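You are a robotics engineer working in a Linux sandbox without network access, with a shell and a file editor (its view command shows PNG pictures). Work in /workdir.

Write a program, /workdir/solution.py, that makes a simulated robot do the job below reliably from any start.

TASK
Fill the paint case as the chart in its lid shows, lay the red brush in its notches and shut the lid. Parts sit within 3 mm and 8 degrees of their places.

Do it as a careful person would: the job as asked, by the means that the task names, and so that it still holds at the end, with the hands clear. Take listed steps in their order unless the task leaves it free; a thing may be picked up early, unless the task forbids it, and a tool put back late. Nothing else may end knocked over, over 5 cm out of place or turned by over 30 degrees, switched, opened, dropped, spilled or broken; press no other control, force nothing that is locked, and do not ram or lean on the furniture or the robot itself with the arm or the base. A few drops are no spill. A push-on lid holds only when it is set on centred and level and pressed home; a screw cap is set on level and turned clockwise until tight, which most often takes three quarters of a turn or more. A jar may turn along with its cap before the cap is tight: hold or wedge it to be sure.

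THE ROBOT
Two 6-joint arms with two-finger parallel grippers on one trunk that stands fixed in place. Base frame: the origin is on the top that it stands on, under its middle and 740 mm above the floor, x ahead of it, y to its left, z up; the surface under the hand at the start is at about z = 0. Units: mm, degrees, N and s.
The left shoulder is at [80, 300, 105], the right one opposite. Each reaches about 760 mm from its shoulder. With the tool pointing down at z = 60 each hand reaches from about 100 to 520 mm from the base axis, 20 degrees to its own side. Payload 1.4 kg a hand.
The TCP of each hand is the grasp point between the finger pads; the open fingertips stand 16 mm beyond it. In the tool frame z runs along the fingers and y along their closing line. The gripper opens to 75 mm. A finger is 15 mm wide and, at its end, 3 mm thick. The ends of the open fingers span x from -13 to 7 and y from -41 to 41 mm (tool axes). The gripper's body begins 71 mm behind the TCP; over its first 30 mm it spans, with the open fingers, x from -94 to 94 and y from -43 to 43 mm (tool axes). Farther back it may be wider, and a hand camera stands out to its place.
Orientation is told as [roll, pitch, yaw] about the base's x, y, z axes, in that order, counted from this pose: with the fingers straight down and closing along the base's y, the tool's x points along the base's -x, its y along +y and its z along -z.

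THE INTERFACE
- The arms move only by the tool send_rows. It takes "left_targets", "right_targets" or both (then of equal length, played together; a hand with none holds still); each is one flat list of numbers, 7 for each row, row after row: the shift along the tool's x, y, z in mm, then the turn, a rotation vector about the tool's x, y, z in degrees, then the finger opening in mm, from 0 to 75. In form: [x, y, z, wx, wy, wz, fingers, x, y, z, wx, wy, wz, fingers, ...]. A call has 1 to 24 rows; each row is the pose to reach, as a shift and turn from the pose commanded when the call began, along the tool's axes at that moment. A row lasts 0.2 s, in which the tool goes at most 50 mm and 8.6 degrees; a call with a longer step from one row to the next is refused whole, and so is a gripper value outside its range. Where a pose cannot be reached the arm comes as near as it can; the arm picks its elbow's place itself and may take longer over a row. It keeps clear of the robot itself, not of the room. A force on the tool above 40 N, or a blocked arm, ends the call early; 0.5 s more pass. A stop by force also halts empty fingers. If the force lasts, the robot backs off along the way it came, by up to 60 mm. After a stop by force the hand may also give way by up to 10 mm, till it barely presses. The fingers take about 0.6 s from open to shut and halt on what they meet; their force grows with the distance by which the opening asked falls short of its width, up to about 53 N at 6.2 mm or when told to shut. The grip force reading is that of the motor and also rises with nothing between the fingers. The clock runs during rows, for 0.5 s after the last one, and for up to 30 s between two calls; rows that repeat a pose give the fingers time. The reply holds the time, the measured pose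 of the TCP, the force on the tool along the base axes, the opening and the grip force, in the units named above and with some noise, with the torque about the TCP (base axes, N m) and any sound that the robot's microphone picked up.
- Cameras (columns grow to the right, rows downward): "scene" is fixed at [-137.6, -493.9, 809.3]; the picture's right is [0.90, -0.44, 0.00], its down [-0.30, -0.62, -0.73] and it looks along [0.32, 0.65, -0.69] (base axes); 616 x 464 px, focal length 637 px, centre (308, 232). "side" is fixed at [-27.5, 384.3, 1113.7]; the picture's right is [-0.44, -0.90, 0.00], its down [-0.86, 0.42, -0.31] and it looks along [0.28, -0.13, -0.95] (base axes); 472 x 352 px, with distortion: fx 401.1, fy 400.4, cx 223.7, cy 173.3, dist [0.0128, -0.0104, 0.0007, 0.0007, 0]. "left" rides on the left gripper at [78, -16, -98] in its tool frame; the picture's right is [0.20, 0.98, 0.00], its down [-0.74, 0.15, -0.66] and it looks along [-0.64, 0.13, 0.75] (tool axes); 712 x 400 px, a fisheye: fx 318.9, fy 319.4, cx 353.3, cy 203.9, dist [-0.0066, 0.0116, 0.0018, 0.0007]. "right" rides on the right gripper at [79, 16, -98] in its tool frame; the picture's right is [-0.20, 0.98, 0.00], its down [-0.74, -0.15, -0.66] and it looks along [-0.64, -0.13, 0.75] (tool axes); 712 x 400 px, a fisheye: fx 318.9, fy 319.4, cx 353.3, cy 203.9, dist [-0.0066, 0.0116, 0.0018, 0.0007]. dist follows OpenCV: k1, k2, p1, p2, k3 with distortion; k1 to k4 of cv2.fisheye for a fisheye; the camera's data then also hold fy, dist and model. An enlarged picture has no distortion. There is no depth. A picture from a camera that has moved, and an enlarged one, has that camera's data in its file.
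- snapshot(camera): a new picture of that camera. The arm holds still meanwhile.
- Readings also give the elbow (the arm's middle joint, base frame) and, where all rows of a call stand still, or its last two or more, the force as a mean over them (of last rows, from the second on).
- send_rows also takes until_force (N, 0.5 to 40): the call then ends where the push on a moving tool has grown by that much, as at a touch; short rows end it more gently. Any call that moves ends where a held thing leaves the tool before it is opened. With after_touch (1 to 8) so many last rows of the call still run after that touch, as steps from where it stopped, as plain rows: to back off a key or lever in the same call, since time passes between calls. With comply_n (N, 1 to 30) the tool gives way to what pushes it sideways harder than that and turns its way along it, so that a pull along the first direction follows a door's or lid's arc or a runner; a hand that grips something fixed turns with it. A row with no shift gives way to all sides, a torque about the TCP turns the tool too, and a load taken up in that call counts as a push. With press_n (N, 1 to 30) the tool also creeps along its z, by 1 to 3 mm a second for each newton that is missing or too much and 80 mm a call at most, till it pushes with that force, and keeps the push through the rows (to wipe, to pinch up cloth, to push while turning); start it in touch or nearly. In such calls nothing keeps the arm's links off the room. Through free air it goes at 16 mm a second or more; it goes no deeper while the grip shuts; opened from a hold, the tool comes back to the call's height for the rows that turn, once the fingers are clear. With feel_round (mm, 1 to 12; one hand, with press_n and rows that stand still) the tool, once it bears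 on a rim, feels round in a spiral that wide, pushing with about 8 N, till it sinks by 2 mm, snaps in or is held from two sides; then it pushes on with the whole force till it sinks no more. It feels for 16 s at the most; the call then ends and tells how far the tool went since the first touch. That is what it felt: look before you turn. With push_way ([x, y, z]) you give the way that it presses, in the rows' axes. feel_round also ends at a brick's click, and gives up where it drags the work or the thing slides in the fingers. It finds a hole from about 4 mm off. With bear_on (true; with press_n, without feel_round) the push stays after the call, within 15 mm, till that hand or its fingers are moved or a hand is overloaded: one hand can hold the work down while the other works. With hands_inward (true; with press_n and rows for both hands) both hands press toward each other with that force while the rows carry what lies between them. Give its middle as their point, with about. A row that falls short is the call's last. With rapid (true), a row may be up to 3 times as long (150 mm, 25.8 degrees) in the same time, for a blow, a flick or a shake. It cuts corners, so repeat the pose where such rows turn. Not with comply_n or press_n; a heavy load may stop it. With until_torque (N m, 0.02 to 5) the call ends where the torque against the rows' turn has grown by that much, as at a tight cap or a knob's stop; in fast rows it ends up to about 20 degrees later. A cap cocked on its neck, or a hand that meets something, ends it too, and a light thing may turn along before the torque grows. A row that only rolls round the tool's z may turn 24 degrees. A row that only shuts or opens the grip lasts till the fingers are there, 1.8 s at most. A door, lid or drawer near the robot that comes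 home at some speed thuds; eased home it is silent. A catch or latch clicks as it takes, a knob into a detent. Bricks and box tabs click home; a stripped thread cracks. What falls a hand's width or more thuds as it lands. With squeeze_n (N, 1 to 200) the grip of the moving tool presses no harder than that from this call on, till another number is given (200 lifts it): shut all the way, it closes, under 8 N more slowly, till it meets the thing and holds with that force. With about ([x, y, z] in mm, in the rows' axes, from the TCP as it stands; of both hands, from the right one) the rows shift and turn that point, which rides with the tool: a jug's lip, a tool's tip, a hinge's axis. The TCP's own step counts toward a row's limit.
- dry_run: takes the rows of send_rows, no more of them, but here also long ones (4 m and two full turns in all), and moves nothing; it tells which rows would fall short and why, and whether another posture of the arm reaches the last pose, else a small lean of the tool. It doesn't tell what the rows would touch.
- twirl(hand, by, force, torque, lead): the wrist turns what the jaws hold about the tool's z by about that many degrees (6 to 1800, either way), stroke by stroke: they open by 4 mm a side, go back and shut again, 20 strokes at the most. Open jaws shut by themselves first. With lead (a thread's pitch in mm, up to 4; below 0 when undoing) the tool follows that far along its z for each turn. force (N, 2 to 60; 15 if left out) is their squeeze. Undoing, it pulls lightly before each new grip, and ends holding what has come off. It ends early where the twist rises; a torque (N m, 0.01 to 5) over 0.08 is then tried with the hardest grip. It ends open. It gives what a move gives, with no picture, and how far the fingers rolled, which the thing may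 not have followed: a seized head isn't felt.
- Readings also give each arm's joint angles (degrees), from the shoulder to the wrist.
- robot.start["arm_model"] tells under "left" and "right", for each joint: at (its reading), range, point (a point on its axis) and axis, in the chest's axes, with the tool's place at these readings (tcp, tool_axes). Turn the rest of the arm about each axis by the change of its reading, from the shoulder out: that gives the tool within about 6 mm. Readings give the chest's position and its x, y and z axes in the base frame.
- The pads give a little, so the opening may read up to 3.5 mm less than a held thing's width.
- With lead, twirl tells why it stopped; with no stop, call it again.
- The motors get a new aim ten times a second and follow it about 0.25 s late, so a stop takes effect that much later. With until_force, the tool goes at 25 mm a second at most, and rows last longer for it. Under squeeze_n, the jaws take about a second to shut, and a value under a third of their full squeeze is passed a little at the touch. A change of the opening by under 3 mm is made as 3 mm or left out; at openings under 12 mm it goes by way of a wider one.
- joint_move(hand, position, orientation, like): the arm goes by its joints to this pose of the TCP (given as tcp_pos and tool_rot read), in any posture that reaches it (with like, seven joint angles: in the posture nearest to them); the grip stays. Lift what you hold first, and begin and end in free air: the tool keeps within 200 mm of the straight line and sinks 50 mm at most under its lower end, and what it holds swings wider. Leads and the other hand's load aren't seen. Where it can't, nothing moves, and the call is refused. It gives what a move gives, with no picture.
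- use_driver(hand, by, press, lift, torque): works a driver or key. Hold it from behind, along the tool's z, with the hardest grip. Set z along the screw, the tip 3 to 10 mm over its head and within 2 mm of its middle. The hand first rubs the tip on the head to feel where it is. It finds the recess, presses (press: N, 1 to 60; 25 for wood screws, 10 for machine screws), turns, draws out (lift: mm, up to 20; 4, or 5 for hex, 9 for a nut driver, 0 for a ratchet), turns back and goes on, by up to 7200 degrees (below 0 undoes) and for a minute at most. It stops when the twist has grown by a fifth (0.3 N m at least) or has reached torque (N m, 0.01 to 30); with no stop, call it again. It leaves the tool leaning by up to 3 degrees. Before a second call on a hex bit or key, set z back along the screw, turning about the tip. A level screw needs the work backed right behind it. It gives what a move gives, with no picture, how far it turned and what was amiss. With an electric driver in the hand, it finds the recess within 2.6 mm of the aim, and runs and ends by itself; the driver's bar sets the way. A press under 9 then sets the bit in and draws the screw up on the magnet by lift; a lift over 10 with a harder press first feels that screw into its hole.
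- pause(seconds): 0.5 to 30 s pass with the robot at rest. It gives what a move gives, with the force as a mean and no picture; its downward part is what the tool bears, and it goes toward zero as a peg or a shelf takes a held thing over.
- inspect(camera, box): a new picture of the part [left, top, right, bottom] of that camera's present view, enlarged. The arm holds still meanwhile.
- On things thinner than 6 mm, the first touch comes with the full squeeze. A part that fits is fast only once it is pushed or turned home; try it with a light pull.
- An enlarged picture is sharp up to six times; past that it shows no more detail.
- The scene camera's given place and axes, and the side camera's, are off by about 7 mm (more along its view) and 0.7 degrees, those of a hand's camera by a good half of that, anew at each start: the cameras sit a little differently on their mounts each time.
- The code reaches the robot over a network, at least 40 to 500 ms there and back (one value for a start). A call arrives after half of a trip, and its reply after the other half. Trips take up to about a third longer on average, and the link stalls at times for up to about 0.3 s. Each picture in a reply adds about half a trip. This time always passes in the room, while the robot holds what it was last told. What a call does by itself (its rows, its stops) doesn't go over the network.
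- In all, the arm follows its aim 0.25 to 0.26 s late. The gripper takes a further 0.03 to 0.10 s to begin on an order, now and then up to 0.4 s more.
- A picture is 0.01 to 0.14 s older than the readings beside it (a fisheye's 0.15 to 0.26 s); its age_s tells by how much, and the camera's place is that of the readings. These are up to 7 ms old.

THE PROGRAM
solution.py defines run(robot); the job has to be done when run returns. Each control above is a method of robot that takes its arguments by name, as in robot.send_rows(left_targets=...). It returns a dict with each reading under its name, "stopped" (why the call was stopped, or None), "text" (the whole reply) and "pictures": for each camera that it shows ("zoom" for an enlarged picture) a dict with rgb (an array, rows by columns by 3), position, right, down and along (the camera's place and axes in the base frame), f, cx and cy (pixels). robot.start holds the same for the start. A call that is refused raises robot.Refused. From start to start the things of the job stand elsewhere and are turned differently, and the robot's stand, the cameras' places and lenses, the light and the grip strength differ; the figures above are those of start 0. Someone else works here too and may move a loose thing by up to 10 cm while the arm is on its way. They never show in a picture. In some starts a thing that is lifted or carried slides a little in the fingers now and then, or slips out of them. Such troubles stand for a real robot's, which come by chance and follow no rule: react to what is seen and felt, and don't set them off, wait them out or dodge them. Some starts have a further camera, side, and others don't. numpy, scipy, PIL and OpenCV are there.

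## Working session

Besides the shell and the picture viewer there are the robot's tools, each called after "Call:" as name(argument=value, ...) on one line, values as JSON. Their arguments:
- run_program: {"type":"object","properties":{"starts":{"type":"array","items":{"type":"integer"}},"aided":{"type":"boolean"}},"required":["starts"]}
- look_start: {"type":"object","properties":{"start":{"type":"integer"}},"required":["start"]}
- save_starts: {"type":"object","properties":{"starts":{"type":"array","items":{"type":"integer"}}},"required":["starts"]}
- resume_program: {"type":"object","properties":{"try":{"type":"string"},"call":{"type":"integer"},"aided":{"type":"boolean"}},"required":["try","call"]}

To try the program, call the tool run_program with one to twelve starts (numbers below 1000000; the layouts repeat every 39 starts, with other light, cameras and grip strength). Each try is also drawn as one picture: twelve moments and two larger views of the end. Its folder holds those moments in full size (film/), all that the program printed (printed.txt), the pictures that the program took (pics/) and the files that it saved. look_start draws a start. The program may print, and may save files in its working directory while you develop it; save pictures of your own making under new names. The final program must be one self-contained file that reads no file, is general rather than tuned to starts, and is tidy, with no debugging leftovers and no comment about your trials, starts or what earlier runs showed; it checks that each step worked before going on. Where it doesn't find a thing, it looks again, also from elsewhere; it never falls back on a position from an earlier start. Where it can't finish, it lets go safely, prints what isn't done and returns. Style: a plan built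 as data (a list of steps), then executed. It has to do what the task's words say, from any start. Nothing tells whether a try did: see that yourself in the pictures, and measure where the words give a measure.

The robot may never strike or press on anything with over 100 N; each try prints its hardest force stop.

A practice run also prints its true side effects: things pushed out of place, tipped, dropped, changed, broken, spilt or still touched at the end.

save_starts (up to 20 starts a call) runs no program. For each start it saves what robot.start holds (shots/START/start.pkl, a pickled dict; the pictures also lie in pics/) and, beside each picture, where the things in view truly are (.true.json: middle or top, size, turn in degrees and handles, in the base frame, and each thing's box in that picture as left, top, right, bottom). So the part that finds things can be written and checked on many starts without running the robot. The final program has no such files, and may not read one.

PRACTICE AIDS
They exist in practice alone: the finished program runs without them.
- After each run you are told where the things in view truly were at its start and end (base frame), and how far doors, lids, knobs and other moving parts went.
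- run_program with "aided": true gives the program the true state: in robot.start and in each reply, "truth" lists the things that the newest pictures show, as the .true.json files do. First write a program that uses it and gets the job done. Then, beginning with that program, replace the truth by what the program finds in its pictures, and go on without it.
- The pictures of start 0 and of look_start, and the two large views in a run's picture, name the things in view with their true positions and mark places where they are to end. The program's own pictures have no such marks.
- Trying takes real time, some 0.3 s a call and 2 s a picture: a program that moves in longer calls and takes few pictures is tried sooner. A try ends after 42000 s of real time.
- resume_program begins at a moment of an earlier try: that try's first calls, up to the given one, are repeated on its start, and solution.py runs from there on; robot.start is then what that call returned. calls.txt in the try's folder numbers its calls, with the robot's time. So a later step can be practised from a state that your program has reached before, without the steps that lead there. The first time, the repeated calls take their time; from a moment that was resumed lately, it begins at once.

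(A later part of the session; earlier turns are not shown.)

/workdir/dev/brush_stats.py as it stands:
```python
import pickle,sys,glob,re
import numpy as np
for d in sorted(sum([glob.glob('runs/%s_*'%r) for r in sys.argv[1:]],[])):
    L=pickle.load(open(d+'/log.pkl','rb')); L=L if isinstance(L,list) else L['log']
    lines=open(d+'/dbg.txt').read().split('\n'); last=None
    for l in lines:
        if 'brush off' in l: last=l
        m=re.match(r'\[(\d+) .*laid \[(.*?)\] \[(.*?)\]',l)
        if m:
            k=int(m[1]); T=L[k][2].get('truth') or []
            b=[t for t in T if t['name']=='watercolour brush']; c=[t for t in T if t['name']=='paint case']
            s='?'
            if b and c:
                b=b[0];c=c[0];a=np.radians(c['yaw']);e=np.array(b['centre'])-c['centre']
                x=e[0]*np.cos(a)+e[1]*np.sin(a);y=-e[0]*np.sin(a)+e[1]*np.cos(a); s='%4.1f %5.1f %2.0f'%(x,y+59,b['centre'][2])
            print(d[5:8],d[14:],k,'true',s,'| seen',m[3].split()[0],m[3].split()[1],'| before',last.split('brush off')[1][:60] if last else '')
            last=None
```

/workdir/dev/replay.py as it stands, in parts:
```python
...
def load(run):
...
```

Call:
run_program(starts=[251,256,290,295,329,334,241,255,271,253,278,269], aided=true)

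```text
start 251: the program ran to its end; ended at 1319 s after 705 calls; force stops 0; side effects: none; picture: runs/043_start251/film.png
truly, at the start (base frame, mm): paint case middle [521.0, -66.0, 9.0], turned -179.0 degrees; paint pan middle [306.0, -413.0, 8.0], turned 115.0 degrees; paint pan middle [165.0, -267.0, 8.0], turned -139.0 degrees; paint pan middle [136.0, -12.0, 8.0], turned 12.0 degrees; paint pan middle [159.0, -433.0, 8.0], turned -1.0 degrees; paint pan middle [346.0, 163.0, 8.0], turned -51.0 degrees; paint pan middle [149.0, 75.0, 8.0], turned -55.0 degrees; paint pan middle [325.0, 278.0, 8.0], turned 50.0 degrees; paint pan middle [245.0, 95.0, 8.0], turned -19.0 degrees; paint pan middle [485.0, -286.0, 8.0], turned -68.0 degrees; paint pan middle [314.0, -50.0, 8.0], turned 6.0 degrees; paint pan middle [448.0, 118.0, 8.0], turned 142.0 degrees; paint pan middle [279.0, 189.0, 8.0], turned -172.0 degrees; watercolour brush middle [386.0, -255.0, 18.0], turned -66.0 degrees; brush rest middle [386.0, -255.0, 10.0], turned -66.0 degrees; paint case lid middle [523.0, -190.0, 84.0], turned to 112.0 degrees (shut 0.0, open 112.0)
truly, at the end (base frame, mm): paint case middle [521.0, -67.0, 9.0], turned -179.0 degrees; paint pan middle [609.0, -106.0, 14.0], turned -179.0 degrees; paint pan middle [574.0, -107.0, 14.0], turned 1.0 degrees; paint pan middle [539.0, -107.0, 14.0], turned 0.0 degrees; paint pan middle [504.0, -107.0, 14.0], turned 1.0 degrees; paint pan middle [469.0, -108.0, 14.0], turned -179.0 degrees; paint pan middle [434.0, -108.0, 14.0], turned -179.0 degrees; paint pan middle [609.0, -50.0, 14.0], turned -179.0 degrees; paint pan middle [574.0, -50.0, 14.0], turned 1.0 degrees; paint pan middle [539.0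, -51.0, 14.0], turned 0.0 degrees; paint pan middle [504.0, -51.0, 14.0], turned 1.0 degrees; paint pan middle [469.0, -52.0, 14.0], turned -179.0 degrees; paint pan middle [433.0, -52.0, 14.0], turned -179.0 degrees; watercolour brush middle [520.0, -8.0, 15.0], turned 180.0 degrees; brush rest middle [385.0, -255.0, 10.0], turned -66.0 degrees; leaflet middle [613.0, 335.0, 133.0], turned -90.0 degrees
truly, parts that move: paint case lid turns from 0 (shut) to 112 (open) degrees: 112 at the start, -0 to 112 on the way, -0 at the end
fill well 1 of the back row: the pan was not where it had been
fill well 2 of the back row: the pan was not where it had been
fill well 1 of the front row: the pan was not where it had been
fill well 1 of the front row: the pan was not where it had been
fill well 3 of the front row: the pan was not where it had been
fill well 4 of the front row: the pan was not where it had been
The case is filled, the brush laid in and the lid shut.
calls 706 pics 271 clock 1318.5 real 1712 robot 1226

start 256: the program ran to its end; ended at 993 s after 577 calls; force stops 0; side effects: none; picture: runs/043_start256/film.png
truly, at the start (base frame, mm): paint case middle [502.0, -42.0, 9.0], turned 167.0 degrees; paint pan middle [300.0, -336.0, 8.0], turned 168.0 degrees; paint pan middle [239.0, -135.0, 8.0], turned -141.0 degrees; paint pan middle [199.0, -39.0, 8.0], turned 73.0 degrees; paint pan middle [231.0, -344.0, 8.0], turned -73.0 degrees; paint pan middle [395.0, 237.0, 8.0], turned -46.0 degrees; paint pan middle [160.0, 17.0, 8.0], turned 168.0 degrees; paint pan middle [54.0, 75.0, 8.0], turned 58.0 degrees; paint pan middle [269.0, 91.0, 8.0], turned 124.0 degrees; paint pan middle [324.0, -229.0, 8.0], turned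 133.0 degrees; paint pan middle [217.0, -263.0, 8.0], turned 71.0 degrees; paint pan middle [103.0, 163.0, 8.0], turned -103.0 degrees; paint pan middle [274.0, 35.0, 8.0], turned 128.0 degrees; watercolour brush middle [421.0, -245.0, 18.0], turned -123.0 degrees; brush rest middle [421.0, -245.0, 10.0], turned -123.0 degrees; paint case lid middle [474.0, -162.0, 84.0], turned to 112.0 degrees (shut 0.0, open 112.0)
truly, at the end (base frame, mm): paint case middle [502.0, -42.0, 9.0], turned 167.0 degrees; paint pan middle [579.0, -102.0, 14.0], turned 167.0 degrees; paint pan middle [544.0, -94.0, 14.0], turned 167.0 degrees; paint pan middle [510.0, -86.0, 14.0], turned -13.0 degrees; paint pan middle [476.0, -77.0, 14.0], turned -14.0 degrees; paint pan middle [442.0, -69.0, 14.0], turned -13.0 degrees; paint pan middle [408.0, -61.0, 14.0], turned 167.0 degrees; paint pan middle [592.0, -47.0, 14.0], turned 167.0 degrees; paint pan middle [557.0, -39.0, 14.0], turned -13.0 degrees; paint pan middle [523.0, -31.0, 14.0], turned 167.0 degrees; paint pan middle [489.0, -23.0, 14.0], turned -13.0 degrees; paint pan middle [455.0, -14.0, 14.0], turned -13.0 degrees; paint pan middle [421.0, -6.0, 14.0], turned 167.0 degrees; watercolour brush middle [516.0, 15.0, 15.0], turned 167.0 degrees; brush rest middle [421.0, -245.0, 10.0], turned -123.0 degrees; leaflet middle [607.0, 313.0, 133.0], turned -90.0 degrees
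truly, parts that move: paint case lid turns from 0 (shut) to 112 (open) degrees: 112 at the start, -0 to 112 on the way, -0 at the end
fill well 1 of the back row: the pan was not where it had been
The case is filled, the brush laid in and the lid shut.
calls 578 pics 216 clock 993.2 real 1375 robot 986

start 290: the program ran to its end; ended at 1409 s after 730 calls; force stops 0; side effects: none; picture: runs/043_start290/film.png
truly, at the start (base frame, mm): paint case middle [521.0, -66.0, 9.0], turned -179.0 degrees; paint pan middle [306.0, -413.0, 8.0], turned 115.0 degrees; paint pan middle [165.0, -267.0, 8.0], turned -139.0 degrees; paint pan middle [136.0, -12.0, 8.0], turned 12.0 degrees; paint pan middle [159.0, -433.0, 8.0], turned -1.0 degrees; paint pan middle [346.0, 163.0, 8.0], turned -51.0 degrees; paint pan middle [149.0, 75.0, 8.0], turned -55.0 degrees; paint pan middle [325.0, 278.0, 8.0], turned 50.0 degrees; paint pan middle [245.0, 95.0, 8.0], turned -19.0 degrees; paint pan middle [485.0, -286.0, 8.0], turned -68.0 degrees; paint pan middle [314.0, -50.0, 8.0], turned 6.0 degrees; paint pan middle [448.0, 118.0, 8.0], turned 142.0 degrees; paint pan middle [279.0, 189.0, 8.0], turned -172.0 degrees; watercolour brush middle [386.0, -255.0, 18.0], turned -66.0 degrees; brush rest middle [386.0, -255.0, 10.0], turned -66.0 degrees; paint case lid middle [523.0, -190.0, 84.0], turned to 112.0 degrees (shut 0.0, open 112.0)
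truly, at the end (base frame, mm): paint case middle [521.0, -67.0, 9.0], turned -179.0 degrees; paint pan middle [610.0, -106.0, 14.0], turned -179.0 degrees; paint pan middle [574.0, -107.0, 14.0], turned 1.0 degrees; paint pan middle [539.0, -107.0, 14.0], turned 1.0 degrees; paint pan middle [504.0, -107.0, 14.0], turned 1.0 degrees; paint pan middle [469.0, -108.0, 14.0], turned -179.0 degrees; paint pan middle [434.0, -108.0, 14.0], turned -179.0 degrees; paint pan middle [609.0, -50.0, 14.0], turned 1.0 degrees; paint pan middle [574.0, -51.0, 14.0], turned 0.0 degrees; paint pan middle [539.0, -51.0, 14.0], turned -179.0 degrees; paint pan middle [503.0, -51.0, 14.0], turned 1.0 degrees; paint pan middle [469.0, -51.0, 14.0], turned -179.0 degrees; paint pan middle [434.0, -52.0, 14.0], turned -179.0 degrees; watercolour brush middle [521.0, -9.0, 15.0], turned -180.0 degrees; brush rest middle [386.0, -254.0, 10.0], turned -65.0 degrees; leaflet middle [613.0, 335.0, 133.0], turned -90.0 degrees
truly, parts that move: paint case lid turns from 0 (shut) to 112 (open) degrees: 112 at the start, -0 to 112 on the way, -0 at the end
fill well 1 of the front row: the pan was not where it had been
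fill well 2 of the front row: the pan did not go into its well
lay the brush in its notches: the brush cannot be put in as it is held
lay the brush in its notches: the brush does not lie right in its notches
lay the brush in its notches: the brush cannot be put in as it is held
lay the brush in its notches: the brush does not lie right in its notches
The case is filled, the brush laid in and the lid shut.
calls 731 pics 256 clock 1408.8 real 1740 robot 1330

start 295: the program ran to its end; ended at 1008 s after 541 calls; force stops 0; side effects: none; picture: runs/043_start295/film.png
truly, at the start (base frame, mm): paint case middle [502.0, -42.0, 9.0], turned 167.0 degrees; paint pan middle [300.0, -336.0, 8.0], turned 168.0 degrees; paint pan middle [239.0, -135.0, 8.0], turned -141.0 degrees; paint pan middle [199.0, -39.0, 8.0], turned 73.0 degrees; paint pan middle [231.0, -344.0, 8.0], turned -73.0 degrees; paint pan middle [395.0, 237.0, 8.0], turned -46.0 degrees; paint pan middle [160.0, 17.0, 8.0], turned 168.0 degrees; paint pan middle [54.0, 75.0, 8.0], turned 58.0 degrees; paint pan middle [269.0, 91.0, 8.0], turned 124.0 degrees; paint pan middle [324.0, -229.0, 8.0], turned 133.0 degrees; paint pan middle [217.0, -263.0, 8.0], turned 71.0 degrees; paint pan middle [103.0, 163.0, 8.0], turned -103.0 degrees; paint pan middle [274.0, 35.0, 8.0], turned 128.0 degrees; watercolour brush middle [421.0, -245.0, 18.0], turned -123.0 degrees; brush rest middle [421.0, -245.0, 10.0], turned -123.0 degrees; paint case lid middle [474.0, -162.0, 84.0], turned to 112.0 degrees (shut 0.0, open 112.0)
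truly, at the end (base frame, mm): paint case middle [502.0, -42.0, 9.0], turned 167.0 degrees; paint pan middle [578.0, -102.0, 14.0], turned 167.0 degrees; paint pan middle [544.0, -94.0, 14.0], turned 167.0 degrees; paint pan middle [510.0, -86.0, 14.0], turned -13.0 degrees; paint pan middle [476.0, -78.0, 14.0], turned -13.0 degrees; paint pan middle [442.0, -69.0, 14.0], turned -13.0 degrees; paint pan middle [408.0, -62.0, 14.0], turned 167.0 degrees; paint pan middle [591.0, -47.0, 14.0], turned -14.0 degrees; paint pan middle [557.0, -39.0, 14.0], turned -13.0 degrees; paint pan middle [523.0, -31.0, 14.0], turned -13.0 degrees; paint pan middle [489.0, -23.0, 14.0], turned -13.0 degrees; paint pan middle [455.0, -15.0, 14.0], turned -13.0 degrees; paint pan middle [421.0, -6.0, 14.0], turned 167.0 degrees; watercolour brush middle [515.0, 16.0, 15.0], turned 167.0 degrees; brush rest middle [421.0, -245.0, 10.0], turned -123.0 degrees; leaflet middle [607.0, 313.0, 133.0], turned -90.0 degrees
truly, parts that move: paint case lid turns from 0 (shut) to 112 (open) degrees: 112 at the start, -0 to 112 on the way, -0 at the end
The case is filled, the brush laid in and the lid shut.
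calls 542 pics 202 clock 1008.1 real 1338 robot 974

start 329: the program ran to its end; ended at 1219 s after 677 calls; force stops 0; side effects: none; picture: runs/043_start329/film.png
truly, at the start (base frame, mm): paint case middle [521.0, -66.0, 9.0], turned -179.0 degrees; paint pan middle [306.0, -413.0, 8.0], turned 115.0 degrees; paint pan middle [165.0, -267.0, 8.0], turned -139.0 degrees; paint pan middle [136.0, -12.0, 8.0], turned 12.0 degrees; paint pan middle [159.0, -433.0, 8.0], turned -1.0 degrees; paint pan middle [346.0, 163.0, 8.0], turned -51.0 degrees; paint pan middle [149.0, 75.0, 8.0], turned -55.0 degrees; paint pan middle [325.0, 278.0, 8.0], turned 50.0 degrees; paint pan middle [245.0, 95.0, 8.0], turned -19.0 degrees; paint pan middle [485.0, -286.0, 8.0], turned -68.0 degrees; paint pan middle [314.0, -50.0, 8.0], turned 6.0 degrees; paint pan middle [448.0, 118.0, 8.0], turned 142.0 degrees; paint pan middle [279.0, 189.0, 8.0], turned -172.0 degrees; watercolour brush middle [386.0, -255.0, 18.0], turned -66.0 degrees; brush rest middle [386.0, -255.0, 10.0], turned -66.0 degrees; paint case lid middle [523.0, -190.0, 84.0], turned to 112.0 degrees (shut 0.0, open 112.0)
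truly, at the end (base frame, mm): paint case middle [521.0, -67.0, 9.0], turned -179.0 degrees; paint pan middle [610.0, -106.0, 14.0], turned -179.0 degrees; paint pan middle [574.0, -107.0, 14.0], turned 0.0 degrees; paint pan middle [539.0, -107.0, 14.0], turned 1.0 degrees; paint pan middle [504.0, -108.0, 14.0], turned 1.0 degrees; paint pan middle [469.0, -108.0, 14.0], turned -179.0 degrees; paint pan middle [434.0, -108.0, 14.0], turned -179.0 degrees; paint pan middle [609.0, -50.0, 14.0], turned -179.0 degrees; paint pan middle [573.0, -51.0, 14.0], turned 1.0 degrees; paint pan middle [539.0, -51.0, 14.0], turned -179.0 degrees; paint pan middle [503.0, -52.0, 14.0], turned 1.0 degrees; paint pan middle [469.0, -52.0, 14.0], turned -179.0 degrees; paint pan middle [433.0, -52.0, 14.0], turned -179.0 degrees; watercolour brush middle [519.0, -9.0, 15.0], turned -180.0 degrees; brush rest middle [386.0, -255.0, 10.0], turned -66.0 degrees; leaflet middle [613.0, 335.0, 133.0], turned -90.0 degrees
truly, parts that move: paint case lid turns from 0 (shut) to 112 (open) degrees: 112 at the start, -0 to 112 on the way, -0 at the end
fill well 5 of the back row: the pan was not where it had been
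fill well 1 of the front row: the pan was not where it had been
fill well 2 of the front row: the case was not where it had been
fill well 3 of the front row: the pan was not where it had been
lay the brush in its notches: the brush cannot be put in as it is held
lay the brush in its notches: the brush does not lie right in its notches
The case is filled, the brush laid in and the lid shut.
calls 678 pics 254 clock 1218.5 real 1552 robot 1104

start 334: the program ran to its end; ended at 945 s after 574 calls; force stops 0; side effects: none; picture: runs/043_start334/film.png
truly, at the start (base frame, mm): paint case middle [502.0, -42.0, 9.0], turned 167.0 degrees; paint pan middle [300.0, -336.0, 8.0], turned 168.0 degrees; paint pan middle [239.0, -135.0, 8.0], turned -141.0 degrees; paint pan middle [199.0, -39.0, 8.0], turned 73.0 degrees; paint pan middle [231.0, -344.0, 8.0], turned -73.0 degrees; paint pan middle [395.0, 237.0, 8.0], turned -46.0 degrees; paint pan middle [160.0, 17.0, 8.0], turned 168.0 degrees; paint pan middle [54.0, 75.0, 8.0], turned 58.0 degrees; paint pan middle [269.0, 91.0, 8.0], turned 124.0 degrees; paint pan middle [324.0, -229.0, 8.0], turned 133.0 degrees; paint pan middle [217.0, -263.0, 8.0], turned 71.0 degrees; paint pan middle [103.0, 163.0, 8.0], turned -103.0 degrees; paint pan middle [274.0, 35.0, 8.0], turned 128.0 degrees; watercolour brush middle [421.0, -245.0, 18.0], turned -123.0 degrees; brush rest middle [421.0, -245.0, 10.0], turned -123.0 degrees; paint case lid middle [474.0, -162.0, 84.0], turned to 112.0 degrees (shut 0.0, open 112.0)
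truly, at the end (base frame, mm): paint case middle [502.0, -43.0, 9.0], turned 167.0 degrees; paint pan middle [578.0, -102.0, 14.0], turned 167.0 degrees; paint pan middle [544.0, -94.0, 14.0], turned 166.0 degrees; paint pan middle [510.0, -86.0, 14.0], turned -13.0 degrees; paint pan middle [476.0, -78.0, 14.0], turned -13.0 degrees; paint pan middle [442.0, -69.0, 14.0], turned -13.0 degrees; paint pan middle [408.0, -62.0, 14.0], turned 167.0 degrees; paint pan middle [591.0, -47.0, 14.0], turned -14.0 degrees; paint pan middle [557.0, -39.0, 14.0], turned -13.0 degrees; paint pan middle [523.0, -31.0, 14.0], turned 167.0 degrees; paint pan middle [489.0, -23.0, 14.0], turned -13.0 degrees; paint pan middle [455.0, -15.0, 14.0], turned 167.0 degrees; paint pan middle [421.0, -7.0, 14.0], turned -13.0 degrees; watercolour brush middle [516.0, 15.0, 15.0], turned 167.0 degrees; brush rest middle [421.0, -245.0, 10.0], turned -123.0 degrees; leaflet middle [607.0, 313.0, 133.0], turned -90.0 degrees
truly, parts that move: paint case lid turns from 0 (shut) to 112 (open) degrees: 112 at the start, -0 to 112 on the way, -0 at the end
fill well 1 of the back row: the pan was not where it had been
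fill well 2 of the back row: the pan was not where it had been
fill well 5 of the front row: the pan was not where it had been
The case is filled, the brush laid in and the lid shut.
calls 575 pics 218 clock 945.3 real 1282 robot 919

start 241: the program ran to its end; ended at 934 s after 538 calls; force stops 0; side effects: none; picture: runs/043_start241/film.png
truly, at the start (base frame, mm): paint case middle [440.0, -37.0, 9.0], turned 149.0 degrees; paint pan middle [126.0, -22.0, 8.0], turned -103.0 degrees; paint pan middle [541.0, -216.0, 8.0], turned -179.0 degrees; paint pan middle [344.0, 382.0, 8.0], turned 122.0 degrees; paint pan middle [344.0, -341.0, 8.0], turned -120.0 degrees; paint pan middle [113.0, 78.0, 8.0], turned -115.0 degrees; paint pan middle [190.0, 37.0, 8.0], turned 174.0 degrees; paint pan middle [343.0, 183.0, 8.0], turned -121.0 degrees; paint pan middle [157.0, -292.0, 8.0], turned -44.0 degrees; paint pan middle [214.0, -343.0, 8.0], turned -170.0 degrees; paint pan middle [361.0, -244.0, 8.0], turned -63.0 degrees; paint pan middle [232.0, 262.0, 8.0], turned -161.0 degrees; paint pan middle [410.0, 165.0, 8.0], turned 76.0 degrees; watercolour brush middle [451.0, -272.0, 18.0], turned -100.0 degrees; brush rest middle [451.0, -272.0, 10.0], turned -100.0 degrees; leaflet middle [559.0, 325.0, 133.0], turned -90.0 degrees
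truly, at the end (base frame, mm): paint case middle [440.0, -37.0, 9.0], turned 149.0 degrees; paint pan middle [493.0, -116.0, 14.0], turned 149.0 degrees; paint pan middle [464.0, -98.0, 14.0], turned 149.0 degrees; paint pan middle [434.0, -80.0, 14.0], turned 149.0 degrees; paint pan middle [404.0, -62.0, 14.0], turned 149.0 degrees; paint pan middle [374.0, -43.0, 14.0], turned -31.0 degrees; paint pan middle [344.0, -25.0, 14.0], turned 149.0 degrees; paint pan middle [523.0, -68.0, 14.0], turned 148.0 degrees; paint pan middle [493.0, -50.0, 14.0], turned 148.0 degrees; paint pan middle [463.0, -32.0, 14.0], turned -31.0 degrees; paint pan middle [433.0, -14.0, 14.0], turned 149.0 degrees; paint pan middle [403.0, 5.0, 14.0], turned 149.0 degrees; paint pan middle [373.0, 23.0, 14.0], turned 149.0 degrees; watercolour brush middle [471.0, 13.0, 15.0], turned 149.0 degrees; brush rest middle [451.0, -272.0, 10.0], turned -100.0 degrees; leaflet middle [559.0, 325.0, 133.0], turned -90.0 degrees
truly, parts that move: paint case lid turns from 0 (shut) to 112 (open) degrees: 112 at the start, -0 to 112 on the way, -0 at the end
The case is filled, the brush laid in and the lid shut.
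calls 539 pics 199 clock 933.6 real 1306 robot 902

start 255: the program ran to its end; ended at 1162 s after 596 calls; force stops 0; side effects: none; picture: runs/043_start255/film.png
truly, at the start (base frame, mm): paint case middle [442.0, -56.0, 9.0], turned 6.0 degrees; paint pan middle [165.0, -107.0, 8.0], turned 127.0 degrees; paint pan middle [274.0, -93.0, 8.0], turned -119.0 degrees; paint pan middle [199.0, 45.0, 8.0], turned -86.0 degrees; paint pan middle [210.0, -313.0, 8.0], turned -81.0 degrees; paint pan middle [255.0, 229.0, 8.0], turned -119.0 degrees; paint pan middle [295.0, 158.0, 8.0], turned 18.0 degrees; paint pan middle [160.0, 312.0, 8.0], turned -40.0 degrees; paint pan middle [294.0, 80.0, 8.0], turned -108.0 degrees; paint pan middle [473.0, -236.0, 8.0], turned -4.0 degrees; paint pan middle [345.0, -366.0, 8.0], turned 93.0 degrees; paint pan middle [348.0, 319.0, 8.0], turned -119.0 degrees; paint pan middle [396.0, 186.0, 8.0], turned 178.0 degrees; watercolour brush middle [322.0, -252.0, 18.0], turned -120.0 degrees; brush rest middle [322.0, -252.0, 10.0], turned -120.0 degrees; leaflet middle [573.0, 313.0, 133.0], turned -83.0 degrees
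truly, at the end (base frame, mm): paint case middle [442.0, -56.0, 9.0], turned 6.0 degrees; paint pan middle [351.0, -26.0, 14.0], turned 6.0 degrees; paint pan middle [386.0, -22.0, 14.0], turned -174.0 degrees; paint pan middle [421.0, -19.0, 14.0], turned 6.0 degrees; paint pan middle [455.0, -15.0, 14.0], turned 6.0 degrees; paint pan middle [490.0, -11.0, 14.0], turned -173.0 degrees; paint pan middle [525.0, -8.0, 14.0], turned 6.0 degrees; paint pan middle [357.0, -82.0, 14.0], turned 6.0 degrees; paint pan middle [392.0, -78.0, 14.0], turned -173.0 degrees; paint pan middle [427.0, -74.0, 14.0], turned 6.0 degrees; paint pan middle [462.0, -71.0, 14.0], turned -173.0 degrees; paint pan middle [496.0, -67.0, 14.0], turned 6.0 degrees; paint pan middle [531.0, -63.0, 14.0], turned -174.0 degrees; watercolour brush middle [449.0, -115.0, 15.0], turned 5.0 degrees; brush rest middle [323.0, -252.0, 10.0], turned -120.0 degrees; leaflet middle [573.0, 313.0, 133.0], turned -83.0 degrees
truly, parts that move: paint case lid turns from 0 (shut) to 112 (open) degrees: 112 at the start, -0 to 112 on the way, -0 at the end
fetch out pans from behind the lid: the pan was not where it had been
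fill well 6 of the front row: the pan does not sit in its well
The case is filled, the brush laid in and the lid shut.
calls 597 pics 216 clock 1162.1 real 1469 robot 1073

start 271: the program ran to its end; ended at 1349 s after 762 calls; force stops 0; side effects: none; picture: runs/043_start271/film.png
truly, at the start (base frame, mm): paint case middle [498.0, 2.0, 9.0], turned -90.0 degrees; paint pan middle [386.0, -252.0, 8.0], turned -2.0 degrees; paint pan middle [216.0, -128.0, 8.0], turned 161.0 degrees; paint pan middle [243.0, 364.0, 8.0], turned -177.0 degrees; paint pan middle [302.0, -254.0, 8.0], turned 15.0 degrees; paint pan middle [210.0, 103.0, 8.0], turned 172.0 degrees; paint pan middle [184.0, 4.0, 8.0], turned 116.0 degrees; paint pan middle [384.0, 189.0, 8.0], turned -20.0 degrees; paint pan middle [341.0, -325.0, 8.0], turned 89.0 degrees; paint pan middle [34.0, -161.0, 8.0], turned 0.0 degrees; paint pan middle [226.0, -324.0, 8.0], turned -100.0 degrees; paint pan middle [122.0, 25.0, 8.0], turned 31.0 degrees; paint pan middle [282.0, 266.0, 8.0], turned -89.0 degrees; watercolour brush middle [349.0, -134.0, 18.0], turned -84.0 degrees; leaflet middle [554.0, 378.0, 133.0], turned -89.0 degrees; brush rest middle [349.0, -134.0, 10.0], turned -84.0 degrees
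truly, at the end (base frame, mm): paint case middle [497.0, 2.0, 9.0], turned -91.0 degrees; paint pan middle [538.0, 89.0, 14.0], turned 90.0 degrees; paint pan middle [538.0, 54.0, 14.0], turned -91.0 degrees; paint pan middle [538.0, 19.0, 14.0], turned 90.0 degrees; paint pan middle [538.0, -16.0, 14.0], turned 89.0 degrees; paint pan middle [537.0, -52.0, 14.0], turned 89.0 degrees; paint pan middle [537.0, -86.0, 14.0], turned 89.0 degrees; paint pan middle [483.0, 89.0, 14.0], turned -90.0 degrees; paint pan middle [482.0, 54.0, 14.0], turned -90.0 degrees; paint pan middle [482.0, 20.0, 14.0], turned -91.0 degrees; paint pan middle [481.0, -16.0, 14.0], turned 90.0 degrees; paint pan middle [481.0, -51.0, 14.0], turned -91.0 degrees; paint pan middle [481.0, -86.0, 14.0], turned -91.0 degrees; watercolour brush middle [439.0, 0.0, 15.0], turned -91.0 degrees; brush rest middle [349.0, -134.0, 10.0], turned -84.0 degrees; leaflet middle [554.0, 378.0, 133.0], turned -89.0 degrees
truly, parts that move: paint case lid turns from 0 (shut) to 112 (open) degrees: 112 at the start, -0 to 112 on the way, -0 at the end
fill well 3 of the back row: the pan was not where it had been
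fill well 4 of the front row: the pan was not where it had been
fill well 6 of the front row: the right arm fell short of its aim
fill well 6 of the front row: the right arm fell short of its aim
lay the brush in its notches: the brush does not lie right in its notches
lay the brush in its notches: the brush does not lie right in its notches
lay the brush in its notches: the brush does not lie right in its notches
The case is filled, the brush laid in and the lid shut.
calls 763 pics 274 clock 1349.2 real 1756 robot 1370

start 253: the program ran to its end; ended at 889 s after 535 calls; force stops 0; side effects: none; picture: runs/043_start253/film.png
truly, at the start (base frame, mm): paint case middle [463.0, 85.0, 9.0], turned -174.0 degrees; paint pan middle [291.0, -142.0, 8.0], turned -83.0 degrees; paint pan middle [121.0, 208.0, 8.0], turned 168.0 degrees; paint pan middle [143.0, 116.0, 8.0], turned -118.0 degrees; paint pan middle [284.0, -42.0, 8.0], turned -173.0 degrees; paint pan middle [258.0, 381.0, 8.0], turned -118.0 degrees; paint pan middle [360.0, 310.0, 8.0], turned 127.0 degrees; paint pan middle [299.0, 300.0, 8.0], turned 31.0 degrees; paint pan middle [166.0, 10.0, 8.0], turned 162.0 degrees; paint pan middle [281.0, 90.0, 8.0], turned 25.0 degrees; paint pan middle [215.0, -290.0, 8.0], turned -51.0 degrees; paint pan middle [369.0, 373.0, 8.0], turned -118.0 degrees; paint pan middle [113.0, 499.0, 8.0], turned 68.0 degrees; watercolour brush middle [357.0, -149.0, 18.0], turned -95.0 degrees; leaflet middle [532.0, 415.0, 133.0], turned -87.0 degrees; brush rest middle [357.0, -149.0, 10.0], turned -95.0 degrees
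truly, at the end (base frame, mm): paint case middle [463.0, 85.0, 9.0], turned -174.0 degrees; paint pan middle [554.0, 55.0, 14.0], turned 6.0 degrees; paint pan middle [519.0, 51.0, 14.0], turned 6.0 degrees; paint pan middle [484.0, 48.0, 14.0], turned 6.0 degrees; paint pan middle [449.0, 44.0, 14.0], turned -174.0 degrees; paint pan middle [414.0, 40.0, 14.0], turned -174.0 degrees; paint pan middle [380.0, 37.0, 14.0], turned -174.0 degrees; paint pan middle [548.0, 111.0, 14.0], turned 6.0 degrees; paint pan middle [513.0, 107.0, 14.0], turned -174.0 degrees; paint pan middle [478.0, 103.0, 14.0], turned 6.0 degrees; paint pan middle [444.0, 99.0, 14.0], turned 7.0 degrees; paint pan middle [409.0, 96.0, 14.0], turned -174.0 degrees; paint pan middle [374.0, 92.0, 14.0], turned 7.0 degrees; watercolour brush middle [456.0, 143.0, 15.0], turned -173.0 degrees; brush rest middle [357.0, -149.0, 10.0], turned -95.0 degrees; leaflet middle [532.0, 415.0, 133.0], turned -87.0 degrees
truly, parts that move: paint case lid turns from 0 (shut) to 112 (open) degrees: 112 at the start, -0 to 112 on the way, -0 at the end
lay the brush in its notches: stopped in row 19 (right hand): the held thing left the tool; the commanded pose is now the measured one
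The case is filled, the brush laid in and the lid shut.
calls 536 pics 198 clock 889.4 real 1266 robot 877

start 278: the program ran to its end; ended at 1038 s after 539 calls; force stops 0; side effects: none; picture: runs/043_start278/film.png
truly, at the start (base frame, mm): paint case middle [367.0, 138.0, 9.0], turned 8.0 degrees; paint pan middle [289.0, -135.0, 8.0], turned 173.0 degrees; paint pan middle [87.0, -133.0, 8.0], turned -99.0 degrees; paint pan middle [174.0, 109.0, 8.0], turned 129.0 degrees; paint pan middle [459.0, -182.0, 8.0], turned 80.0 degrees; paint pan middle [375.0, 348.0, 8.0], turned -80.0 degrees; paint pan middle [163.0, 234.0, 8.0], turned 34.0 degrees; paint pan middle [265.0, -15.0, 8.0], turned -84.0 degrees; paint pan middle [273.0, -218.0, 8.0], turned -14.0 degrees; paint pan middle [199.0, -104.0, 8.0], turned -175.0 degrees; paint pan middle [348.0, 451.0, 8.0], turned -113.0 degrees; paint pan middle [101.0, 469.0, 8.0], turned 84.0 degrees; watercolour brush middle [380.0, -123.0, 18.0], turned -77.0 degrees; paint case lid middle [349.0, 260.0, 84.0], turned to 112.0 degrees (shut 0.0, open 112.0); brush rest middle [380.0, -123.0, 10.0], turned -77.0 degrees; leaflet middle [608.0, 479.0, 133.0], turned -93.0 degrees
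truly, at the end (base frame, mm): paint case middle [367.0, 138.0, 9.0], turned 8.0 degrees; paint pan middle [274.0, 165.0, 14.0], turned -172.0 degrees; paint pan middle [309.0, 170.0, 14.0], turned 8.0 degrees; paint pan middle [344.0, 175.0, 14.0], turned -172.0 degrees; paint pan middle [378.0, 180.0, 14.0], turned -172.0 degrees; paint pan middle [413.0, 185.0, 14.0], turned -172.0 degrees; paint pan middle [448.0, 190.0, 14.0], turned -172.0 degrees; paint pan middle [282.0, 110.0, 14.0], turned 8.0 degrees; paint pan middle [317.0, 115.0, 14.0], turned 8.0 degrees; paint pan middle [352.0, 120.0, 14.0], turned 7.0 degrees; paint pan middle [386.0, 125.0, 14.0], turned -172.0 degrees; paint pan middle [421.0, 130.0, 14.0], turned -172.0 degrees; paint pan middle [455.0, 134.0, 14.0], turned 8.0 degrees; watercolour brush middle [375.0, 79.0, 15.0], turned 8.0 degrees; brush rest middle [380.0, -123.0, 10.0], turned -77.0 degrees; paint case lid middle [367.0, 135.0, 25.0], turned to -0.0 degrees (shut 0.0, open 112.0)
truly, parts that move: paint case lid turns from 0 (shut) to 112 (open) degrees: 112 at the start, -0 to 112 on the way, -0 at the end
The case is filled, the brush laid in and the lid shut.
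calls 540 pics 189 clock 1038.3 real 1348 robot 954

start 269: the program ran to its end; ended at 1039 s after 584 calls; force stops 1, the hardest at 50 N; side effects: none; picture: runs/043_start269/film.png
truly, at the start (base frame, mm): paint case middle [282.0, 85.0, 9.0], turned -131.0 degrees; paint pan middle [20.0, -143.0, 8.0], turned 138.0 degrees; paint pan middle [369.0, -75.0, 8.0], turned -45.0 degrees; paint pan middle [410.0, 182.0, 8.0], turned -122.0 degrees; paint pan middle [359.0, -198.0, 8.0], turned 51.0 degrees; paint pan middle [407.0, 423.0, 8.0], turned 38.0 degrees; paint pan middle [541.0, 468.0, 8.0], turned -114.0 degrees; paint pan middle [480.0, 24.0, 8.0], turned -87.0 degrees; paint pan middle [98.0, -140.0, 8.0], turned -172.0 degrees; paint pan middle [36.0, 151.0, 8.0], turned -104.0 degrees; paint pan middle [-118.0, -24.0, 8.0], turned 161.0 degrees; paint pan middle [463.0, 194.0, 8.0], turned 36.0 degrees; paint pan middle [318.0, 293.0, 8.0], turned 30.0 degrees; watercolour brush middle [191.0, -141.0, 18.0], turned -135.0 degrees; paint case lid middle [375.0, 5.0, 84.0], turned to 112.0 degrees (shut 0.0, open 112.0); brush rest middle [191.0, -141.0, 10.0], turned -135.0 degrees
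truly, at the end (base frame, mm): paint case middle [283.0, 86.0, 9.0], turned -130.0 degrees; paint pan middle [369.0, 128.0, 14.0], turned -129.0 degrees; paint pan middle [347.0, 100.0, 14.0], turned 50.0 degrees; paint pan middle [325.0, 74.0, 14.0], turned -130.0 degrees; paint pan middle [303.0, 47.0, 14.0], turned 50.0 degrees; paint pan middle [280.0, 20.0, 14.0], turned 50.0 degrees; paint pan middle [258.0, -7.0, 14.0], turned 51.0 degrees; paint pan middle [327.0, 163.0, 14.0], turned -130.0 degrees; paint pan middle [304.0, 137.0, 14.0], turned 50.0 degrees; paint pan middle [282.0, 109.0, 14.0], turned -130.0 degrees; paint pan middle [260.0, 82.0, 14.0], turned 51.0 degrees; paint pan middle [237.0, 56.0, 14.0], turned 50.0 degrees; paint pan middle [215.0, 29.0, 14.0], turned -130.0 degrees; watercolour brush middle [239.0, 123.0, 15.0], turned -130.0 degrees; brush rest middle [192.0, -143.0, 10.0], turned -135.0 degrees; paint case lid middle [281.0, 87.0, 25.0], turned to -0.0 degrees (shut 0.0, open 112.0)
truly, parts that move: paint case lid turns from 0 (shut) to 112 (open) degrees: 112 at the start, -0 to 112 on the way, -0 at the end
let both hands sight the case: stopped in row 18 (right hand): the force on the tool passed its limit at 50 N (the readings are from after the stop); the commanded pose is now the measured one
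fetch out pans from behind the lid: the right arm fell short of its aim
fill well 2 of the front row: the pan does not sit in its well
fill well 3 of the front row: stopped in row 4 (left hand): the held thing left the tool; the commanded pose is now the measured one
The case is filled, the brush laid in and the lid shut.
calls 585 pics 223 clock 1039.0 real 1464 robot 986
```

```bash
cd /workdir; grep -E "^\[" runs/043_start269/dbg.txt | awk -F'[][ ]' '$2+0>=0 && $2+0<=48' | grep -v "steady\|= left\|= right" | sed -E 's/ as [0-9]+ chart [0-9]+ brush [^[]*/ /; s/ p[0-9]+ t[0-9]+\]/]/' | cut -c1-170 | head -60; python - <<'E'
import pickle,numpy as np
L=pickle.load(open('/workdir/runs/043_start269/log.pkl','rb'))
for k in range(0,48):
    r=L[k][2]
    if 'right_tcp_pos' in r and (k==0 or 'right_targets' in L[k][1]): print(k,len(L[k][1].get('right_targets',[]))//7,r['clock'],r['right_tcp_pos'],r['right_tool_rot'],r['right_ft_force'],r['right_elbow'],(r.get('stopped') or '')[:20])
E
sed -n 1,62p src/70_survey.py; python dev/brush_stats.py 042 043 | cut -c1-120
```

```text
[0] attempt note what the first pictures show
[0]  pic fixed case ('1.00', (33, 1)) pans 2 
[0]  pic fixed case ('0.72', (44, 1)) pans 2 
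[0]  pic left case None pans 4 [0. 0. 0. 0. 0. 0.]
[0]  pic right case None pans 7 [0. 0. 0. 0. 0. 0.]
[0] attempt raise the hands
[2]  scan_fixed
[3]   pic fixed case ('1.00', (34, 1)) pans 7 
[4]   pic fixed case None pans 7 
[5]   pic fixed case None pans 8 
[6]   pic fixed case ('0.98', (30, 1)) pans 9 
[7]   pic fixed case None pans 9 
[8]   pic fixed case None pans 9 
[9]   pic fixed case None pans 9 
[10]   pic fixed case None pans 9 
[11]   pic fixed case None pans 9 
[12]   pic fixed case None pans 9 
[13]   pic fixed case ('0.72', (46, 1)) pans 9 
[14]   pic fixed case None pans 9 
[15]   pic fixed case ('0.92', (24, 0)) pans 9 
[16]   pic fixed case None pans 9 
[17]   pic fixed case None pans 9 
[18]   pic fixed case None pans 9 
[19]   pic fixed case None pans 9 
[20]   pic fixed case None pans 9 
[20] attempt let both hands sight the case
[20]  view 4 [left]
[22]   pic left case None pans 9 [0. 0. 0. 0. 0. 0.]
[22]  view 4 [right]
[23]   STOP send_rows stopped in row 18 (right hand): the force on the tool passed its limit at 50 N (the readings are from after the stop); the commanded pose is now the
[23]   !! Setback stopped in row 18 (right hand): the force on the tool passed its limit at 50 N (the readings are from after the stop); the commanded pose is now the mea
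[23]  look_where_it_fell 
[23] attempt let both hands sight the case
[23]  view 4 [left]
[25]   pic left case None pans 11 [0. 0. 0. 0. 0. 0.]
[25]  view 4 [right]
[27]   pic right case ('0.82', (19, 2)) pans 10 [-0.   0.5  0.5  2.4  1.2  0.4]
[27]  view 4 [left]
[29]   pic left case ('0.78', (4, 0)) pans 10 [-1.2 -0.3  0.2  0.4  0.8  1.7]
[29] attempt find the pans and the brush
[29]  view
[32]   pic right case None pans 10 [-1.7  0.6  0.4  2.3  1.2  0.7]
[32]  view
[35]   pic right case None pans 10 [-1.7  0.6  0.4  2.3  1.2  0.7]
[35]  view
[37]   pic left case ('0.78', (3, 0)) pans 10 [-0.8  0.   0.1  0.2  0.3  2.4]
[37]  view
[39]   pic right case ('0.85', (3, -1)) pans 10 [-2.   0.4  0.8  2.3  1.4  0.7]
[39]  view
[41]   pic right case None pans 11 [-2.   0.4  0.8  2.3  1.4  0.7]
[41]  view
[43]   pic right case None pans 12 [-2.   0.4  0.8  2.3  1.4  0.7]
[43] attempt see how much room there is
[43]  look_round [  +17] 5
[43]   view 8
[45]    pic left case None pans 12 [-0.9  0.1  0.1  0.1  0.3  2.3]
[45]   view 8
[47]    pic right case None pans 12 [-2.   0.4  0.8  2.3  1.4  0.7]
[47]   view 8
0 0 0.0 [389.9, -218.7, 130.9] [0.5, -0.4, 0.4] [-0.7, 0.2, -0.9] [187.0, -272.9, 344.9] 
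2 9 10.2 [274.2, -248.0, 204.5] [-0.1, -24.9, 13.6] [2.1, 2.1, 2.7] [-14.1, -318.0, 351.2] 
23 19 31.5 [272.2, -125.7, 168.5] [-13.0, 14.9, 116.5] [-0.1, -0.1, 0.6] [68.1, -286.0, 369.1] stopped in row 18 (r
26 7 37.7 [243.4, 6.3, 127.2] [-0.6, -11.5, 145.1] [-1.9, -3.7, -1.7] [110.1, -211.0, 356.0] 
30 24 50.0 [287.0, -177.0, 98.4] [9.8, -1.7, -9.6] [-3.0, -0.1, -0.3] [77.1, -294.1, 369.0] 
31 3 51.2 [300.7, -180.7, 89.9] [9.4, 0.4, -23.4] [2.2, 0.7, 2.0] [85.0, -293.0, 369.0] 
33 24 58.1 [139.9, 75.8, 216.0] [-30.3, -4.3, 135.7] [0.0, -1.2, -3.4] [60.1, -236.8, 364.9] 
34 2 59.1 [122.6, 86.1, 218.3] [-31.4, -3.4, 142.5] [-0.7, 4.2, 3.1] [57.0, -237.9, 366.2] 
38 8 66.2 [160.1, -8.4, 136.0] [0.7, -7.6, 110.4] [0.9, 3.4, 1.8] [79.0, -235.1, 365.0] 
40 9 70.0 [25.5, -89.4, 164.9] [-12.9, -27.3, 161.8] [0.1, 1.7, 2.1] [68.2, -408.9, 334.9] 
42 16 74.8 [23.0, -99.2, 195.7] [39.5, -10.9, 52.8] [0.7, -0.5, 1.3] [19.8, -402.2, 335.0] 
46 17 86.5 [480.3, -58.3, 205.3] [24.6, -24.9, -23.9] [-3.1, -1.4, -2.2] [179.9, -239.1, 343.1] 


# ---------------------------------------------------------------------------
# The steps of the job
# ---------------------------------------------------------------------------

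def note_first_pictures(rig):
    for picture in rig.fixed.values():
        rig.scene.take_in(rig.hide_robot(picture))
    for arm in rig.arms.values():
        rig.scene.take_in(rig.hide_robot(arm.adopt(rig.robot.start["pictures"][arm.side]), arm), arm)


def raise_hands(rig):
    """Lift both hands above the height of any open lid."""
    for arm in rig.arms.values():
        space = Space(arm, [], OPEN)
        bearing, radius, _, heading = space.coordinates(arm.aim)[:4]
        arm.move(space.tools([(bearing, radius, 205, heading, -20, 0), (bearing, 220, 205, 0, -25, 0)]), OPEN, pace=3)
    rig.scan_fixed()


def find_the_case(rig):
    rig.search(lambda: rig.scene.case is not None, 5)


def read_the_chart(rig):
    scene = rig.scene
    for _ in range(4):
        unread = [k for k, readings in enumerate(scene.swatches) if not readings]
        if unread:
            lid = lid_frame(scene.case, LID_OPEN)
            tray = apply(scene.case, grid(np.linspace(-100, 100, 4), (-40, 40), (TRAY_Z + 1,)))
            places = np.vstack([apply(lid, SWATCHES[unread] * (1, 1, 0) + (0, 0, LID_INNER - 1)), tray])
            normals = np.vstack([np.tile(-lid[:3, 2], (len(unread), 1)), np.tile((0, 0, 1), (len(tray), 1))])
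            rig.view(places, np.r_[np.full(len(unread), 8 / len(unread)), np.ones(len(tray))], normals)


def sight_the_case(rig):
    """Once both hands have seen the case, they agree on where things are."""
    tray = apply(rig.scene.case, grid(np.linspace(-110, 110, 6), (-60, 0, 60), (TRAY_Z + 1,)))
    for side in [*SIDE] * 2:
        if side not in rig.reckoning.sighted:
            rig.view(tray, np.ones(len(tray)), least=4, sides=[side])


def find_the_parts(rig):
    rig.search(rig.scene.complete, 10)


def look_round(rig, centres, views):
    """Look at what counts as an obstacle near these places only because it has not been seen."""
    table, places = rig.scene.table, Table.CELLS[::4, ::4]
    nearness = ramp(norm(places[:, :, None] - np.array(centres) * (1, 1, 0)).min(-1), 300, 120)
    for _ in range(views):
        weights = nearness * (table.distance(places) < 0) * ramp(table.unseen[::4, ::4], 0.2, 0.8)
        if weights.sum() < 10 or not rig.view(places[weights > 0], weights[weights > 0], least=8):
            break


def round_the_lid(scene):
    return list(apply(scene.case, grid((-120, 0, 120), (-60, 150), (0,))))
042 212 624 true  1.0  -1.0 15 | seen 2.8 -57.2 | before  [-0.4 -0.2  6.4 -0.5  0.4 -0.5] held [ 0.5 -0.3 15.9]
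042 212 627 true  1.0  -1.0 15 | seen 2.2 -56.8 | before 
042 212 653 true  1.0  -0.0 15 | seen 4.2 -57.7 | before  [ 0.5 -0.4  9.  -0.1 -0.3 -0. ] held [-13.7   0.3  26.4]
042 212 656 true  1.0  -0.0 15 | seen 3.1 -56.7 | before 
042 212 705 true -1.0   0.0 15 | seen -0.7 -56. | before  [-0.2  0.5  8.4 -0.5 -0.3 -0. ] held [-1.4 -0.3 16.5]
042 221 530 true  2.0   1.0 15 | seen 0.4 -56.9 | before  [ 0.1 -0.7  8.2 -0.3  0.2 -0.1] held [ 0.4  0.2 10.5]
042 230 543 true -1.7  -0.4 15 | seen -0.9 -57.6 | before  [-0.7 -0.1  9.5  0.2 -0.1  0.1] held [ 0.7  0.1 10.6]
042 232 540 true  1.0   0.0 15 | seen 0.6 -57.6 | before  [ 0.3  0.3 11.  -0.1  0.   0.1] held [-2.4  0.1 10.8]
042 239 573 true -0.2  -0.4 15 | seen -1.1 -57.2 | before  [ 0.8 -0.7  7.   0.4  0.1 -0.2] held [-17.    0.1  16.4]
043 241 514 true -0.8   0.2 15 | seen -1.6 -57. | before  [-0.7  0.3  8.  -0.2  0.1  0.2] held [ 0.4  0.  12.2]
043 251 684 true -0.0  -0.0 15 | seen 1.1 -56.3 | before  [-0.7  0.7  8.3 -0.1  0.  -0.1] held [ 0.2  0.1 16.4]
043 253 515 true  0.9   0.6 15 | seen 0.7 -55.9 | before  [ 0.4 -0.1  9.7  0.1  0.3  0.1] held [-12.9  -0.2  17.8]
043 255 576 true  0.8  -0.4 15 | seen 0.5 -56.9 | before  [-0.1  1.1 10.   0.7  0.1 -0.2] held [-2.1  0.2 13.7]
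043 256 556 true -0.8   0.3 15 | seen 0.7 -56.3 | before  [-0.4  0.8  9.   0.   0.1 -0.2] held [-16.1  -0.4  20. ]
043 269 563 true -0.1   1.5 15 | seen -0.1 -56.6 | before  [ 0.6  0.9  8.7  0.6  0.2 -0. ] held [-0.9  0.1  9.9]
043 271 682 true  4.0   0.1 15 | seen 3.8 -57.1 | before  [ 0.4 -1.   7.3 -0.1  0.1 -0.1] held [-19.8   0.6  16.3]
043 271 685 true  4.0   0.1 15 | seen 3.2 -56.9 | before 
043 271 710 true -4.0   0.9 16 | seen -4.9 -56.7 | before  [-0.7 -0.1  7.4  0.4  0.   0.1] held [ 1.   0.3 13.8]
043 271 713 true -4.0   0.9 16 | seen -4.7 -57.1 | before 
043 271 737 true  3.0   1.0 16 | seen 2.3 -56.6 | before  [0.5 0.  9.3 0.3 0.3 0.2] held [13.6  0.7  8.7]
043 271 742 true  3.0   1.0 16 | seen 1.8 -56.5 | before 
043 278 518 true -0.3  -0.5 15 | seen -0.5 -57.9 | before  [-0.1 -0.3  8.9  0.1  0.1  0.1] held [-0.4  0.2 12.7]
043 290 635 true  1.0  -0.0 15 | seen 3.3 -57.3 | before  [ 0.7 -1.2  9.  -0.2  0.1 -0.1] held [-2.   0.2 15.4]
043 290 640 true  1.0  -0.0 15 | seen 2.5 -57.3 | before 
043 290 706 true -1.0   1.0 15 | seen -6.8 -57.2 | before  [ 0.7  0.8  7.6  0.2 -0.1 -0.1] held [ 1.7 -0.  15. ]
043 290 709 true -1.0   1.0 15 | seen -0.9 -55.9 | before 
043 295 520 true  0.4  -0.4 15 | seen 1.6 -57.4 | before  [-0.7 -0.7  8.4 -0.1 -0.1 -0. ] held [-14.3  -0.1  18.7]
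043 329 653 true  1.0   1.0 15 | seen 2.3 -57.2 | before  [ 1.2  0.8  7.7 -0.2 -0.1 -0. ] held [ 2.2 -0.  15.6]
043 329 656 true  1.0   1.0 15 | seen 1.9 -56.1 | before 
043 334 554 true -0.6  -0.7 15 | seen 0.1 -56.8 | before  [ 1.   0.   8.2 -0.  -0.3  0.3] held [-14.6  -0.3  18.2]
```

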